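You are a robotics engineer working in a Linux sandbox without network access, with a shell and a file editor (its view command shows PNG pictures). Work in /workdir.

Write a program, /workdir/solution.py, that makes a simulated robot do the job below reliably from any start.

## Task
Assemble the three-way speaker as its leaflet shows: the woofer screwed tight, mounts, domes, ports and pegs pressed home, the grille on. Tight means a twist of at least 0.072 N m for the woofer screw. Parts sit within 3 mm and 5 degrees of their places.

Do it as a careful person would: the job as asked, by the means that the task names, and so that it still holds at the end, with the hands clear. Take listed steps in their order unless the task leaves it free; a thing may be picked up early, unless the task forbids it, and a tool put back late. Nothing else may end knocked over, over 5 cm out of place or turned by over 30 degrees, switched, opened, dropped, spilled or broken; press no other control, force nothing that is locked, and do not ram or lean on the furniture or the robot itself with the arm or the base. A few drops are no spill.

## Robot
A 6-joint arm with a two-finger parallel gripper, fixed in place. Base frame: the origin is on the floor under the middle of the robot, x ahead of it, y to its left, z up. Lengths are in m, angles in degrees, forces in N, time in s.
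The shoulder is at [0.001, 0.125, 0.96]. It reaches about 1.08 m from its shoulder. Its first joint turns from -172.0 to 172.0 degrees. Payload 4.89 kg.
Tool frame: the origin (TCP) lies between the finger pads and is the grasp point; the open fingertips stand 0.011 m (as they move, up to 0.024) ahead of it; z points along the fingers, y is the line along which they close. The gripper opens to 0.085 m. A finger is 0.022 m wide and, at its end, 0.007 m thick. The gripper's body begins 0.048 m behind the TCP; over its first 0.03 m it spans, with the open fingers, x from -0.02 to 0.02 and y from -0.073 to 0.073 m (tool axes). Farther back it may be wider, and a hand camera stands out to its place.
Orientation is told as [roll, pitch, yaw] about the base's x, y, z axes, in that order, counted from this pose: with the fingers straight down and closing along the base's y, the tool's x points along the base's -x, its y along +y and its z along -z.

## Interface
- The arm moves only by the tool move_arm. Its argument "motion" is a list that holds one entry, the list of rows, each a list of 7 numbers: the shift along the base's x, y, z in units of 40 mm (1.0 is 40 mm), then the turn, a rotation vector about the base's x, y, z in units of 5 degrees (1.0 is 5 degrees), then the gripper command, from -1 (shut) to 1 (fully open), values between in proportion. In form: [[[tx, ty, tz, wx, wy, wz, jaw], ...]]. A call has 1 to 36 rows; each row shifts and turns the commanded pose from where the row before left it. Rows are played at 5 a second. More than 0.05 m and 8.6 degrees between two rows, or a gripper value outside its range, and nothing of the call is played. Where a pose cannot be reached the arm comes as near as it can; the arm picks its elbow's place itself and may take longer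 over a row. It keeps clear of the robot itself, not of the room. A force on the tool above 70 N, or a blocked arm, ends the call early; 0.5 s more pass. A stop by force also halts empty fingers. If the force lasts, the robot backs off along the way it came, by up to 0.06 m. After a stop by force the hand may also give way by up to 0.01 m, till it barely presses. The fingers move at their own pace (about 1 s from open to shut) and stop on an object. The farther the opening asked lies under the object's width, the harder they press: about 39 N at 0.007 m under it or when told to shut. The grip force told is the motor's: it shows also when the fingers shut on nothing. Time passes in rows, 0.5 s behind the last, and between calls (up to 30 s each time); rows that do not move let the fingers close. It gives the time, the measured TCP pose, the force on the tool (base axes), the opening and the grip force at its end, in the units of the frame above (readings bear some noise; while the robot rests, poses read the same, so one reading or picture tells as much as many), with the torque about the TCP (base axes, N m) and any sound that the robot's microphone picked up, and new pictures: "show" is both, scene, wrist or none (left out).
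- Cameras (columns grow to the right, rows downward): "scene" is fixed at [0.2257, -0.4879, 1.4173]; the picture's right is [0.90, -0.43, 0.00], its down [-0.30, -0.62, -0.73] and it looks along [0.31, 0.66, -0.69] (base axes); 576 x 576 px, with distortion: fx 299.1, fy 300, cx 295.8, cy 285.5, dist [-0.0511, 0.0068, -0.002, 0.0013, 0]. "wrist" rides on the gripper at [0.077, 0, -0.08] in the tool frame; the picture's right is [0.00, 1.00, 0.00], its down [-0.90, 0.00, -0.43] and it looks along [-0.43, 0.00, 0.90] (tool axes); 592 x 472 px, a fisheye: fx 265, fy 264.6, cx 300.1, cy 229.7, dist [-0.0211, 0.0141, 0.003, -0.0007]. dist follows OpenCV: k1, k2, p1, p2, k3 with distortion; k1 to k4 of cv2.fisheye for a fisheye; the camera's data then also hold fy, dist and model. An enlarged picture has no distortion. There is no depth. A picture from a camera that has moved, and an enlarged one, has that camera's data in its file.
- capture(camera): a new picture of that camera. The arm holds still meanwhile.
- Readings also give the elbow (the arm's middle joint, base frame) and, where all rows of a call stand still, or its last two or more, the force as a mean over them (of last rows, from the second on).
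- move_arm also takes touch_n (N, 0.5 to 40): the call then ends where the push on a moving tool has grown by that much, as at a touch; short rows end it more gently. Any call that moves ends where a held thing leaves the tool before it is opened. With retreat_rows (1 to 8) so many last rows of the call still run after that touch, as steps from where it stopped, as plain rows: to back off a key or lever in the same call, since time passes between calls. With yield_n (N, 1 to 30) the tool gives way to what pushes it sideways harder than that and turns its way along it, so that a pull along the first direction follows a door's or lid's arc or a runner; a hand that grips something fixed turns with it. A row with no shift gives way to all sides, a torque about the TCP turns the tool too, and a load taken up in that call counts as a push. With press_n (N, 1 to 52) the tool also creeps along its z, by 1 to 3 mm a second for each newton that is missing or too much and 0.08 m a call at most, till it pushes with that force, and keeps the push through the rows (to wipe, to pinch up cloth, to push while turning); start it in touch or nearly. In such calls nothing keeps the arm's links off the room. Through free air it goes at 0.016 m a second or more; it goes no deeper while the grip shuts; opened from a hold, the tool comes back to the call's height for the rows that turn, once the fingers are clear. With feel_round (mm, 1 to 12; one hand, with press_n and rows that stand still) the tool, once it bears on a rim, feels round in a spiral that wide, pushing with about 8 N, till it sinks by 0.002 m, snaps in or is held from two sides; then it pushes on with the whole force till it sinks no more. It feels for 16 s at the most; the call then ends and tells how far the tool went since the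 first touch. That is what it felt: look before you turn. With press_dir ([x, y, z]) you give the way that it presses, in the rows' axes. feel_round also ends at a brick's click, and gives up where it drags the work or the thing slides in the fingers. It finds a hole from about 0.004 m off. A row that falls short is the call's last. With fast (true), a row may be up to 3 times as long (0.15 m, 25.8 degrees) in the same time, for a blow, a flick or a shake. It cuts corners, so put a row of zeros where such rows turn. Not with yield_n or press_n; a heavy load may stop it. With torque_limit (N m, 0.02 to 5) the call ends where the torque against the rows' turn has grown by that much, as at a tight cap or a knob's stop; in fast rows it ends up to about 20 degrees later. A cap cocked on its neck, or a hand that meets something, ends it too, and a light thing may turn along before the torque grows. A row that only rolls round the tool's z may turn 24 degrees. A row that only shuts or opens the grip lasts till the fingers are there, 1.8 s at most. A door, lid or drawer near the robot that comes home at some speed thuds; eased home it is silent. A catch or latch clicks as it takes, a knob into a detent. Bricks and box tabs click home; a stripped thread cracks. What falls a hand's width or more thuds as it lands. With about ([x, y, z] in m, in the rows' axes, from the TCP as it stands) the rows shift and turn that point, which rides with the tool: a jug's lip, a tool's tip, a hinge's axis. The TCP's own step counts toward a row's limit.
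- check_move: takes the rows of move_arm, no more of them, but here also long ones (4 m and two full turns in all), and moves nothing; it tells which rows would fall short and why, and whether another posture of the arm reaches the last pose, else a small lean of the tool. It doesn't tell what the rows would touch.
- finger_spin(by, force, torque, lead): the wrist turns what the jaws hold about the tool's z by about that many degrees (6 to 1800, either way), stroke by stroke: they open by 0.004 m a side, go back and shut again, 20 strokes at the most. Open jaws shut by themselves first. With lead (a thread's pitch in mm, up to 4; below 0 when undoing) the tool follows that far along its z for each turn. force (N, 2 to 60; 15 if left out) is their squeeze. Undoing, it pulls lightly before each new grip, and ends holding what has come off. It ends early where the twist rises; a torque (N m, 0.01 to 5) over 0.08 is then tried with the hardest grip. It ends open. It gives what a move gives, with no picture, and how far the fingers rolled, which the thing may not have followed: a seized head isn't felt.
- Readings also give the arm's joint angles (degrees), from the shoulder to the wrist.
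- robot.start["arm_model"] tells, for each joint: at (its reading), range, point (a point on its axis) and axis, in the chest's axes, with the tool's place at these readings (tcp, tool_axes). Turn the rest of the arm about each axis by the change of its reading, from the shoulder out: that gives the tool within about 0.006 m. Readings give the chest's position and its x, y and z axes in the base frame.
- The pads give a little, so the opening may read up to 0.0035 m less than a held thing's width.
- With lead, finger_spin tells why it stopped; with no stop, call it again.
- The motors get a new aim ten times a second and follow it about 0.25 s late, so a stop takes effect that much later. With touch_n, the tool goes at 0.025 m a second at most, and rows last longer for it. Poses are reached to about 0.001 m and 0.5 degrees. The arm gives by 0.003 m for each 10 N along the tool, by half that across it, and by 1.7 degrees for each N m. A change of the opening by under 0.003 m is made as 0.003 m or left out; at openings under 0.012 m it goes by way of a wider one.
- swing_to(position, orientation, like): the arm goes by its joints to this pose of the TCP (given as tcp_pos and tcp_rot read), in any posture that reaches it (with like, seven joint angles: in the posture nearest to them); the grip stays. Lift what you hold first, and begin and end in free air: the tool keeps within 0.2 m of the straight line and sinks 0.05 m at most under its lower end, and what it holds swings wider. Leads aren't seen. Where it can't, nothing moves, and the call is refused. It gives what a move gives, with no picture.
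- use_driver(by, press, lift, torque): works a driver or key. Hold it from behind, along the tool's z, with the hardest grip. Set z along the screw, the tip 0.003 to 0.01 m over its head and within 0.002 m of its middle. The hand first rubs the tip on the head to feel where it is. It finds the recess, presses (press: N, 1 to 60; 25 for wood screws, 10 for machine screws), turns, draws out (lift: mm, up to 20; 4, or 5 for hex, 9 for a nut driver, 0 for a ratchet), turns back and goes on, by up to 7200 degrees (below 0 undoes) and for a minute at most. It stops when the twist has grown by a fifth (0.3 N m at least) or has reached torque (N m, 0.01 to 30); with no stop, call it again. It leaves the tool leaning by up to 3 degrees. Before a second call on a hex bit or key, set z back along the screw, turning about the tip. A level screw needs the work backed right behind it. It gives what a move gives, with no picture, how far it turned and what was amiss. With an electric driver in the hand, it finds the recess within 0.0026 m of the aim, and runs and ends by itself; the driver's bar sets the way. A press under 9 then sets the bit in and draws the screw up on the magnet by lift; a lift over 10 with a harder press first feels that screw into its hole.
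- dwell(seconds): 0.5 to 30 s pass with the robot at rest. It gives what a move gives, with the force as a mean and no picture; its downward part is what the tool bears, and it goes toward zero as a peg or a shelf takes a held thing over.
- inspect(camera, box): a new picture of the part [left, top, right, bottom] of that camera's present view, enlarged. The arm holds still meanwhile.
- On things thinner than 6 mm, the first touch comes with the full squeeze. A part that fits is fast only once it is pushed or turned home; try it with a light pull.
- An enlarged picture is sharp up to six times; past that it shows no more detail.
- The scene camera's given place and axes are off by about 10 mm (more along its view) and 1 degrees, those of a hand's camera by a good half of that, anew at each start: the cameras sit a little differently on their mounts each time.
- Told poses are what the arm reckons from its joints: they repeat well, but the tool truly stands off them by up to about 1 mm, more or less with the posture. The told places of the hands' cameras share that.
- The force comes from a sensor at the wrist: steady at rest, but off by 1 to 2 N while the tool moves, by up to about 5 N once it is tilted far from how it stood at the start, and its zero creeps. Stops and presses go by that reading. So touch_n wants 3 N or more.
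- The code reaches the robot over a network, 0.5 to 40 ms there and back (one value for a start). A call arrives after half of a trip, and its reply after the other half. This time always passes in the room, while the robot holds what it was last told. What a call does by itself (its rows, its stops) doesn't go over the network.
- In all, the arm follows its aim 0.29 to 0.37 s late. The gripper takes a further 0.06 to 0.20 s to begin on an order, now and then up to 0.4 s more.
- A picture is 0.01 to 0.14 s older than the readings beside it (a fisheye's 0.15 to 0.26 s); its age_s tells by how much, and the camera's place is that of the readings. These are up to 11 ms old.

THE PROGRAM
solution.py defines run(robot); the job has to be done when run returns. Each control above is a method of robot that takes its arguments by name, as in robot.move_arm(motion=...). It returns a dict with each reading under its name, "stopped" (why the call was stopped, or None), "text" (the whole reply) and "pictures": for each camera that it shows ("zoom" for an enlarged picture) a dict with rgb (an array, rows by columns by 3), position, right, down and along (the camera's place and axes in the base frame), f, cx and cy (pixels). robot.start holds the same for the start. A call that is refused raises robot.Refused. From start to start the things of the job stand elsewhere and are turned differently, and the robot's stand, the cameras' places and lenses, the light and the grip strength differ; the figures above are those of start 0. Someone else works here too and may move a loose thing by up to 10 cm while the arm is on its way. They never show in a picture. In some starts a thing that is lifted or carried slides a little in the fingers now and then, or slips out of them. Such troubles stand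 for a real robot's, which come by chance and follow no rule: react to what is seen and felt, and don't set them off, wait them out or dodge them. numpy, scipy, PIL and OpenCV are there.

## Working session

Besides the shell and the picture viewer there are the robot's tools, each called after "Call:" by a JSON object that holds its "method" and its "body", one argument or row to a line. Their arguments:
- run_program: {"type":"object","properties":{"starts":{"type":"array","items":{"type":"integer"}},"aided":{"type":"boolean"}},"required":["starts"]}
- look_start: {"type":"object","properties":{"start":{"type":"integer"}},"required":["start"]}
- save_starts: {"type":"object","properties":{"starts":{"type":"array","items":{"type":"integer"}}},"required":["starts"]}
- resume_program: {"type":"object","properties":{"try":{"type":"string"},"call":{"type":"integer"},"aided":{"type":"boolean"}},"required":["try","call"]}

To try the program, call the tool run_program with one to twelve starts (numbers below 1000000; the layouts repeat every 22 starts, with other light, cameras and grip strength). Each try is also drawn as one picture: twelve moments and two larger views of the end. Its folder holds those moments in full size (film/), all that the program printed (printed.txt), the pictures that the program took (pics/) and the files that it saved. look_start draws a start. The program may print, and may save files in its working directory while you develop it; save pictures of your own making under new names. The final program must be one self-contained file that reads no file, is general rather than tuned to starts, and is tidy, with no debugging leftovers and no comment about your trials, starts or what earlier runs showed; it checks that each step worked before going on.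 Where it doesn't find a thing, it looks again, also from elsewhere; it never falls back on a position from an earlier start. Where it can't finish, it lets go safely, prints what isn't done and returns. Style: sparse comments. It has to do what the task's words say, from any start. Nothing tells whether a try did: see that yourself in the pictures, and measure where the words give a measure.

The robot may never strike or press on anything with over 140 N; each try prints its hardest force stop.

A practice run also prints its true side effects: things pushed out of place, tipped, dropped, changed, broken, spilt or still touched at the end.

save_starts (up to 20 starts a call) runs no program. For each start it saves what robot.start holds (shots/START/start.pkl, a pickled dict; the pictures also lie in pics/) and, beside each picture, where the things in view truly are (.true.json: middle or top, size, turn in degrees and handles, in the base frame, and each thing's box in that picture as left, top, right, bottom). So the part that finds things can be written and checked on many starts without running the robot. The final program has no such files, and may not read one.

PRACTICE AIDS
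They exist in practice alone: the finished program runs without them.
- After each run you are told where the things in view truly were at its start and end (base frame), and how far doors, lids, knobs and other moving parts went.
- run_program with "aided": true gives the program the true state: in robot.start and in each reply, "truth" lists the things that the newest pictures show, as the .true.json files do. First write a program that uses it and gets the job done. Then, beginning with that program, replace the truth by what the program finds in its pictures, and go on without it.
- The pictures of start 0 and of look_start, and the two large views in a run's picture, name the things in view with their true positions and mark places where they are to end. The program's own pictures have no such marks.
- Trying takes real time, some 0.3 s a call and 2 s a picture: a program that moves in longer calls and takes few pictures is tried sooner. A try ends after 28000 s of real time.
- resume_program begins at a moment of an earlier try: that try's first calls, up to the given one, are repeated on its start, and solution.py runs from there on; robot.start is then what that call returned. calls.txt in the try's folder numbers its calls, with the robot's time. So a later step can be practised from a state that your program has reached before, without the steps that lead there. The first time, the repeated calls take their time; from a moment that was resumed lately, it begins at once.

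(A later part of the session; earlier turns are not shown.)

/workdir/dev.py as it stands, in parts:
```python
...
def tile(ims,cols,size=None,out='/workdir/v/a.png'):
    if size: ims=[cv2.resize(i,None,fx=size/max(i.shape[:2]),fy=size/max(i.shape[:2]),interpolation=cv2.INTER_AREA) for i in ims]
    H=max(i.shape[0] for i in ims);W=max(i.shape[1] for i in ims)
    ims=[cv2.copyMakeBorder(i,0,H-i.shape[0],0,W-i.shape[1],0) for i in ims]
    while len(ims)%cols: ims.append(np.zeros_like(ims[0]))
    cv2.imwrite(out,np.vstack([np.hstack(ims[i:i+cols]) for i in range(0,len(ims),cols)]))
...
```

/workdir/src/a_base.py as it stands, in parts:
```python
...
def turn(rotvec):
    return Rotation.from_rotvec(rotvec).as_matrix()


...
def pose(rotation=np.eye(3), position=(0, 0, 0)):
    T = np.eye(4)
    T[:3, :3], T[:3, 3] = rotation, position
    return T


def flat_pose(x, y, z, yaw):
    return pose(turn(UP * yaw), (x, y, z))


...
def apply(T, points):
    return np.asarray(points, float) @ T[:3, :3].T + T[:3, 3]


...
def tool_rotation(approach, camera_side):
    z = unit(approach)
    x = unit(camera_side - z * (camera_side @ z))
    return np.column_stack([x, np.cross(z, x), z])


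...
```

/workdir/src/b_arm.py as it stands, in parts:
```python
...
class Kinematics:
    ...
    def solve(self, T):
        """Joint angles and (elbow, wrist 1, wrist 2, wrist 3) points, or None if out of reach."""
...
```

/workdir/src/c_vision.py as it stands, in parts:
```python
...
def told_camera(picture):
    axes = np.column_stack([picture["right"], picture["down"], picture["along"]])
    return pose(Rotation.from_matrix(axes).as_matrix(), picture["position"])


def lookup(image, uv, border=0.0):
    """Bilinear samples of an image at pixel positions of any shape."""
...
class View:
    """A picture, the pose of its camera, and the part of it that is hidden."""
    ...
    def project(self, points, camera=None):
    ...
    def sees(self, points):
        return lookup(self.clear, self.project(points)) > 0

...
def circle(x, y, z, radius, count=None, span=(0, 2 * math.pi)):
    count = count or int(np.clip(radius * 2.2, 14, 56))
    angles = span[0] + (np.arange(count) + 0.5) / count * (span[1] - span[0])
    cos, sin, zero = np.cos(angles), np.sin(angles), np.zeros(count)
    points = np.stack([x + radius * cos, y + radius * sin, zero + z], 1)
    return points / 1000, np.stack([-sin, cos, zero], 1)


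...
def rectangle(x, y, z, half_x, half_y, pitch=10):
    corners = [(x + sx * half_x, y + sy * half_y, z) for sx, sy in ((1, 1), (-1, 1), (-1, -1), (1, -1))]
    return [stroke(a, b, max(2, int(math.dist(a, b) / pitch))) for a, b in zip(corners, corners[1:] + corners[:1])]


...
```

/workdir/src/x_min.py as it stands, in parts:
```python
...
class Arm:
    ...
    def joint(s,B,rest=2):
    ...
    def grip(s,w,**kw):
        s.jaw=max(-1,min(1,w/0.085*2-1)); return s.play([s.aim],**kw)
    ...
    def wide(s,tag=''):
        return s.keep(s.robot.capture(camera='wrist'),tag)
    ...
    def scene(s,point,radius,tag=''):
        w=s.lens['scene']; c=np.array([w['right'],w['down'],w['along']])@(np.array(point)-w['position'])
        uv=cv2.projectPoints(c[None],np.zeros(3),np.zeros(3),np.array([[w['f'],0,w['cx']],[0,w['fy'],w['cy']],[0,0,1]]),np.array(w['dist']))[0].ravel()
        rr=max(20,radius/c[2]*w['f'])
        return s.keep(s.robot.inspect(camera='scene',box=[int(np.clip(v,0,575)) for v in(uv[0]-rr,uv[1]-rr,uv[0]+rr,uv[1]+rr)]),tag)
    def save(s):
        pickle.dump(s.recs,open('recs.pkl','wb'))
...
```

View /workdir/v/b.png

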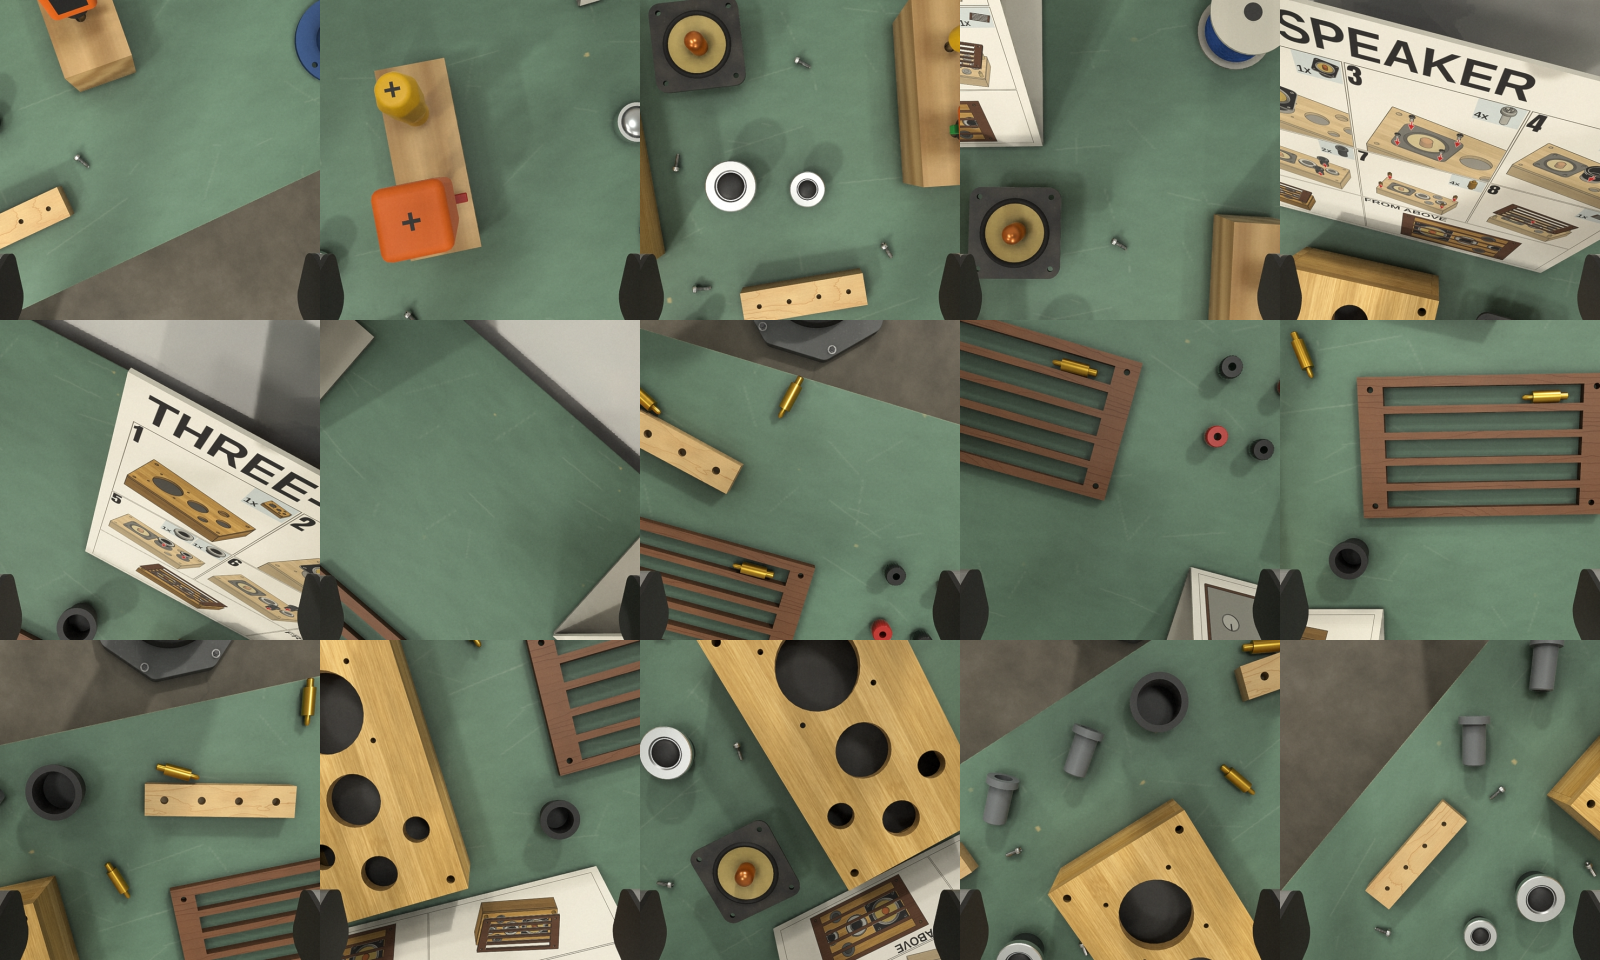

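View /workdir/v/a.png

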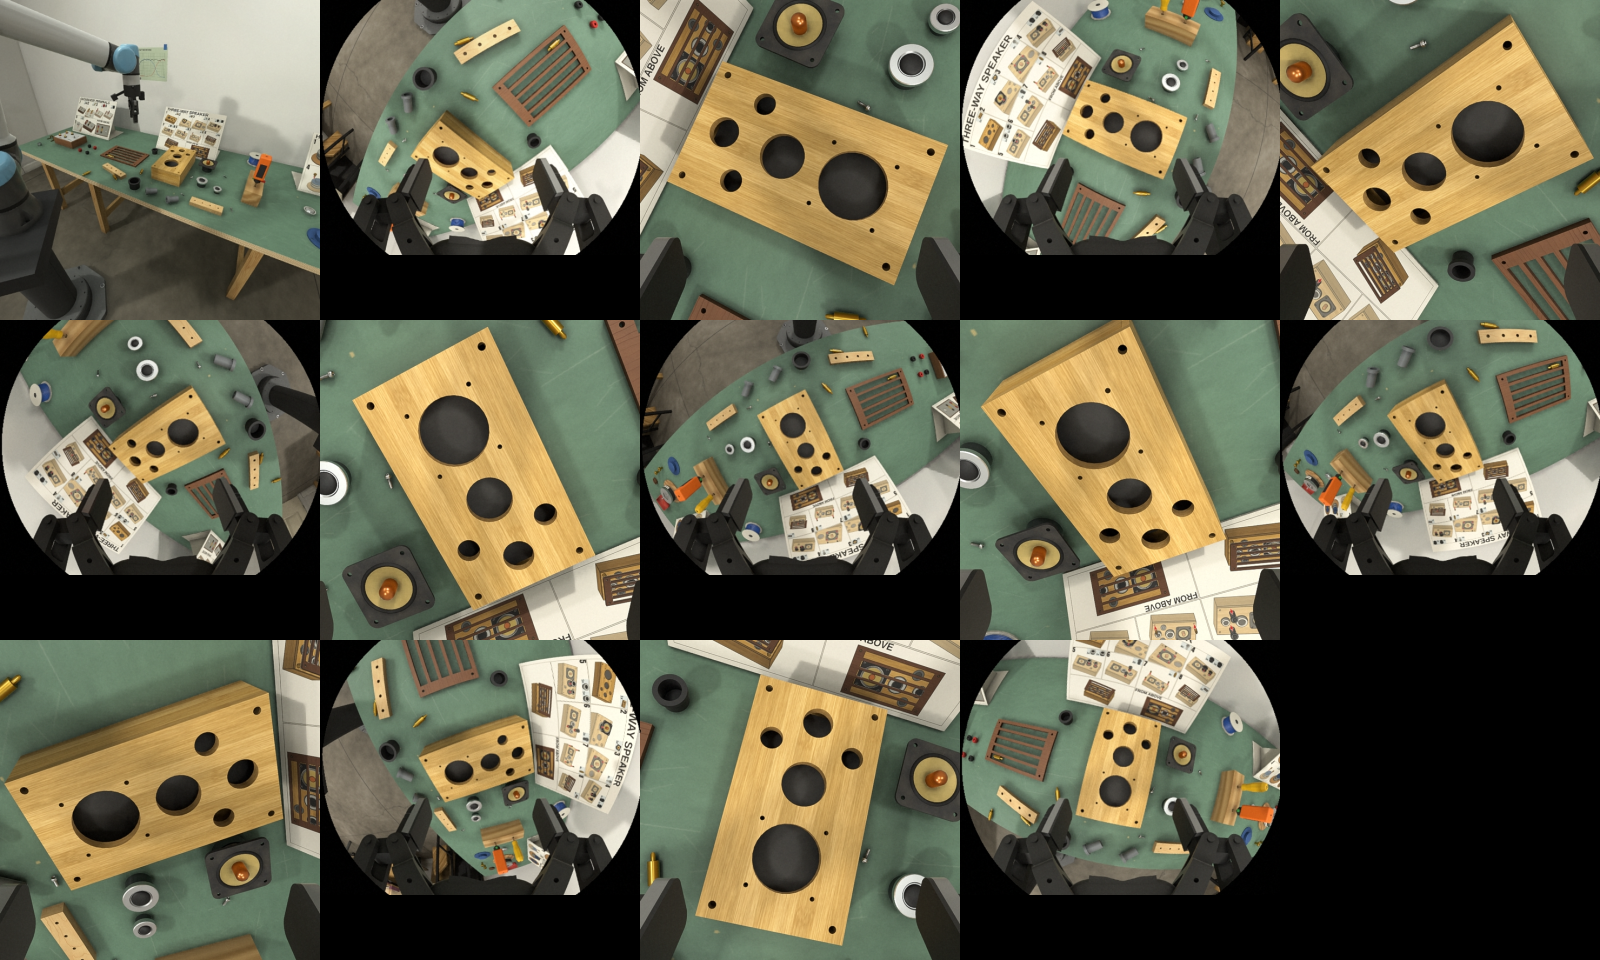

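```bash
cd /workdir; cp solution.py collect.py; cat > solution.py <<'E'
import sys
sys.path.insert(0,'/workdir')
from dev import *
def run(robot):
    a=Arm(robot); C=told_camera(robot.start['pictures']['scene'])
    mid=apply(C,(0.05,-0.05,.5))
    for k in range(4):
        R=tool_rotation(C[:3,1],turn(C[:3,1]*k*math.pi/2)@C[:3,0]); T=pose(R,mid+R[:,2]*.1)
        if not a.kin.solve(T): print('no',k); continue
        a.joint(T); a.scene(mid,.2,'hand')
        if k==1: a.grip(.02); a.scene(mid,.2,'hand'); a.wide('w'); a.grip(.085)
    a.save()
E
```

```text
(no output)
```

Call:
{"method": "run_program", "body": {
  "starts": [0]
}}

```text
start 0: the program ran to its end; ended at 14 s after 10 calls; force stops 0; side effects: none; picture: runs/024_start0/film.png
truly, at the start (base frame, m): three-way cabinet middle [0.761, 0.528, 0.758], turned 45.0 degrees; square woofer middle [0.876, 0.364, 0.753], turned -53.0 degrees; slatted grille middle [0.513, 0.739, 0.725], turned -26.0 degrees; midrange mount middle [0.521, 0.38, 0.74], turned -158.0 degrees; dome midrange middle [0.834, 0.237, 0.739], turned -73.0 degrees; tweeter mount middle [0.692, 0.255, 0.735], turned -67.0 degrees; dome tweeter middle [0.788, 0.08, 0.734], turned 165.0 degrees; bass port middle [0.604, 0.266, 0.736], turned 62.0 degrees; bass port middle [0.947, 0.056, 0.736], turned -11.0 degrees; grille peg middle [0.539, 0.661, 0.737], turned 7.0 degrees; grille peg middle [0.575, 0.703, 0.736], turned 64.0 degrees; grille peg middle [0.598, 0.727, 0.737], turned 115.0 degrees; grille peg middle [0.485, 0.648, 0.732], turned -92.0 degrees; peg block middle [0.424, 0.537, 0.73], turned -45.0 degrees
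truly, at the end (base frame, m): three-way cabinet middle [0.761, 0.528, 0.758], turned 45.0 degrees; square woofer middle [0.876, 0.364, 0.753], turned -53.0 degrees; slatted grille middle [0.513, 0.739, 0.725], turned -26.0 degrees; woofer screw middle [0.976, 0.294, 0.723], turned -75.0 degrees; midrange mount middle [0.521, 0.38, 0.74], turned -158.0 degrees; dome midrange middle [0.834, 0.237, 0.739], turned -73.0 degrees; dome tweeter middle [0.788, 0.08, 0.734], turned 165.0 degrees; bass port middle [0.604, 0.266, 0.736], turned 62.0 degrees; bass port middle [0.947, 0.056, 0.736], turned -11.0 degrees
no 0
```

```bash
cd /workdir; cat > t12.py <<'E'
from dev import *
recs=pickle.load(open('runs/024_start0/recs.pkl','rb'))
ims=[]
for p in recs:
    if p['tag']!='hand': continue
    v=View(p); T=p['T']; s=1.5
    im=cv2.resize(v.rgb[...,::-1].copy(),None,fx=s,fy=s,interpolation=cv2.INTER_CUBIC)
    im=np.clip(255*(im/255.)**.6,0,255).astype('u1')
    ax=0 if abs(T[:3,0]@v.camera[:3,0])>.7 else 1
    for z in range(-260,41,20):
        for x in range(-120,121,20):
            q=np.zeros(3); q[ax]=x; q[2]=z; u=v.project(apply(T,q/1000))*s
            cv2.circle(im,tuple(int(i) for i in u),2 if x%100 or z%100 else 4,(0,0,255) if x>0 else (255,0,0) if x<0 else (0,255,0),-1)
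    ims.append(im)
tile(ims,2)
E
python3 t12.py
```

```text
(no output)
```

View /workdir/v/a.png

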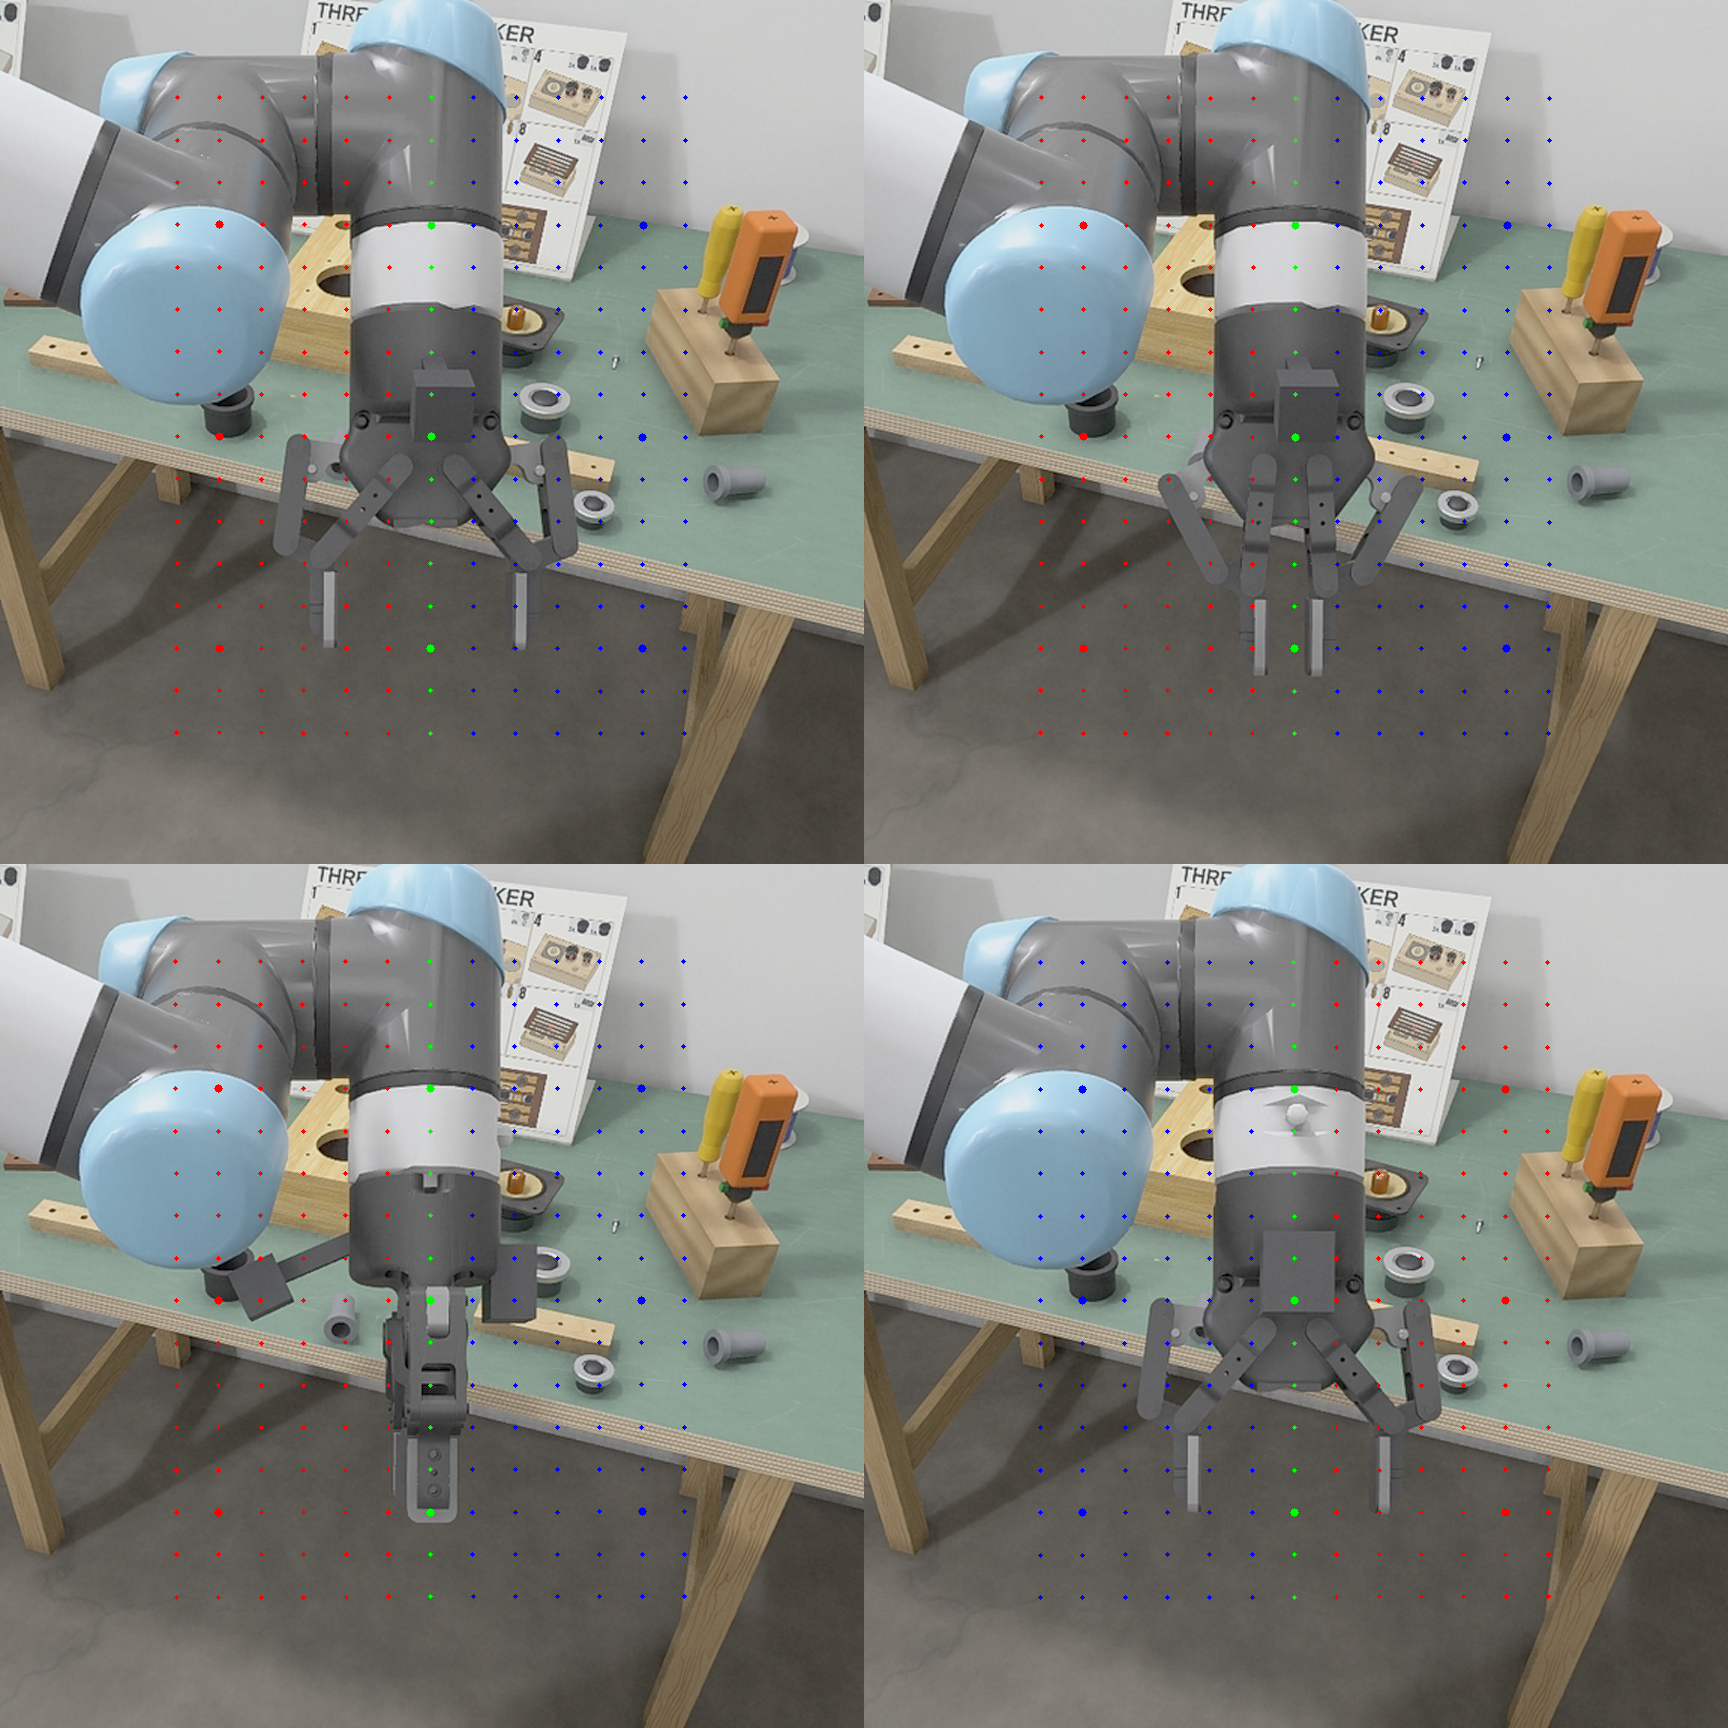

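```bash
cd /workdir; cat > t13.py <<'E'
from dev import *
import collections
S=collections.defaultdict(list)
rng=np.random.default_rng(0)
for s in range(22):
    recs=pickle.load(open(f'data/{s}/recs.pkl','rb')); th=pickle.load(open(f'data/{s}/truth.pkl','rb')); E,C=pickle.load(open(f'data/{s}/cal.pkl','rb'))
    tints=[]
    for p in recs:
        if p['tag']!='tile': continue
        v=View(p,E); rgb=cv2.GaussianBlur(v.rgb.astype('f4'),(0,0),.8)+8
        a=np.log(rgb[...,1]/rgb[...,0]); b=np.log(rgb[...,1]/rgb[...,2]); m=(a+b>.24)&(a>.09)&(b>.04)&(rgb[...,1]>40)
        if m.mean()<.2: continue
        t=(np.median(a[m]),np.median(b[m]),np.median(rgb[...,1][m])); tints.append(t)
        F=np.dstack([a-t[0],b-t[1],np.log(rgb[...,1]/t[2])])
        S['mat'].append(F[m][::2000])
        for x in th:
            c=vec(*x['centre']); n=x['name']
            if n in('woofer screw','grille peg','bass port'): P=c+rng.normal(size=(40,3))*vec(1,1,0)*{'w':.001,'g':.002,'b':.004}[n[0]]
            elif 'mount' in n or 'dome' in n: P=circle(0,0,0,x['size'][0]*500-3,40)[0]+vec(c[0],c[1],.72+x['size'][2]-.004*('dome' in n))
            elif n in('peg block','screw block','three-way cabinet','slatted grille','square woofer'):
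                P=apply(flat_pose(c[0],c[1],.72+(x['size'][2] if n!='square woofer' else .0475),math.radians(x['yaw'])),np.vstack([r[0] for r in rectangle(0,0,0,x['size'][0]*500-5,x['size'][1]*500-5,15)]))
            else: continue
            uv=v.project(P); k=v.sees(P)&(uv[:,1]<450)
            if k.all(): S[n].append(lookup(F,uv))
    print(s,np.mean(tints,0).round(2),np.std(tints,0).round(3))
for n,x in S.items():
    x=np.vstack(x); print(n.ljust(18),len(x),*[np.percentile(x[:,i],[3,15,50,85,97]).round(2) for i in range(3)])
E
python3 t13.py
```

```text
0 [  0.15   0.16 140.78] [0.006 0.003 5.786]
1 [  0.17   0.14 160.64] [ 0.007  0.005 12.323]
2 [  0.19   0.18 126.82] [0.004 0.002 9.042]
3 [  0.22   0.14 123.24] [0.008 0.002 9.524]
4 [  0.16   0.16 134.36] [0.007 0.003 9.399]
5 [  0.22   0.16 117.66] [0.006 0.003 6.368]
6 [  0.21   0.16 160.27] [0.006 0.005 7.205]
7 [  0.2    0.19 126.3 ] [ 0.006  0.002 11.288]
8 [  0.12   0.16 137.61] [ 0.004  0.003 10.6  ]
9 [  0.14   0.2  133.3 ] [ 0.008  0.005 10.41 ]
10 [  0.2    0.17 113.08] [0.005 0.005 7.497]
11 [  0.16   0.16 137.38] [ 0.007  0.005 10.662]
12 [  0.22   0.14 132.13] [ 0.01   0.003 10.993]
13 [  0.2    0.16 123.32] [ 0.008  0.003 10.571]
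14 [  0.19   0.16 130.92] [ 0.007  0.003 17.88 ]
15 [  0.2    0.17 139.31] [ 0.006  0.004 10.128]
16 [  0.19   0.13 126.35] [ 0.006  0.004 10.927]
17 [  0.17   0.14 121.43] [0.006 0.003 9.292]
18 [  0.15   0.16 107.77] [0.005 0.003 6.128]
19 [  0.2    0.16 139.65] [0.004 0.003 9.473]
20 [  0.21   0.15 128.71] [ 0.005  0.003 10.354]
21 [  0.18   0.16 143.43] [ 0.005  0.003 12.69 ]
mat                29203 [-0.05 -0.02 -0.    0.01  0.02] [-0.02 -0.01 -0.    0.01  0.02] [-0.49 -0.19 -0.    0.08  0.14]
bass port          2880 [-0.19 -0.18 -0.17 -0.16 -0.15] [-0.17 -0.16 -0.16 -0.15 -0.13] [-0.27 -0.12  0.01  0.11  0.18]
woofer screw       6640 [-0.22 -0.19 -0.16 -0.07 -0.02] [-0.14 -0.12 -0.08 -0.03  0.01] [-0.69 -0.52 -0.32 -0.08  0.2 ]
grille peg         5440 [-0.49 -0.45 -0.4  -0.27 -0.2 ] [0.14 0.35 0.81 0.95 1.04] [-0.46 -0.18  0.17  0.48  0.6 ]
peg block          432 [-0.38 -0.37 -0.34 -0.31 -0.28] [0.13 0.15 0.16 0.18 0.2 ] [0.17 0.29 0.38 0.43 0.48]
midrange mount     1160 [-0.21 -0.2  -0.19 -0.18 -0.16] [-0.15 -0.15 -0.14 -0.13 -0.11] [-0.84 -0.74 -0.54 -0.43 -0.39]
tweeter mount      1040 [-0.21 -0.2  -0.19 -0.18 -0.14] [-0.15 -0.14 -0.14 -0.12 -0.09] [-0.84 -0.69 -0.55 -0.48 -0.44]
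dome tweeter       1000 [-0.21 -0.2  -0.18 -0.17 -0.14] [-0.18 -0.16 -0.15 -0.13 -0.1 ] [0.26 0.4  0.57 0.69 0.77]
square woofer      260 [-0.23 -0.22 -0.21 -0.2  -0.19] [-0.14 -0.13 -0.12 -0.1  -0.09] [-0.64 -0.56 -0.48 -0.4  -0.34]
screw block        360 [-0.39 -0.37 -0.36 -0.34 -0.32] [0.15 0.16 0.17 0.19 0.2 ] [0.26 0.3  0.36 0.44 0.48]
dome midrange      800 [-0.21 -0.19 -0.18 -0.17 -0.11] [-0.18 -0.16 -0.15 -0.13 -0.11] [0.37 0.5  0.58 0.72 0.76]
slatted grille     112 [-0.53 -0.52 -0.5  -0.48 -0.46] [0.05 0.06 0.1  0.12 0.13] [-0.48 -0.39 -0.3  -0.22 -0.2 ]
```

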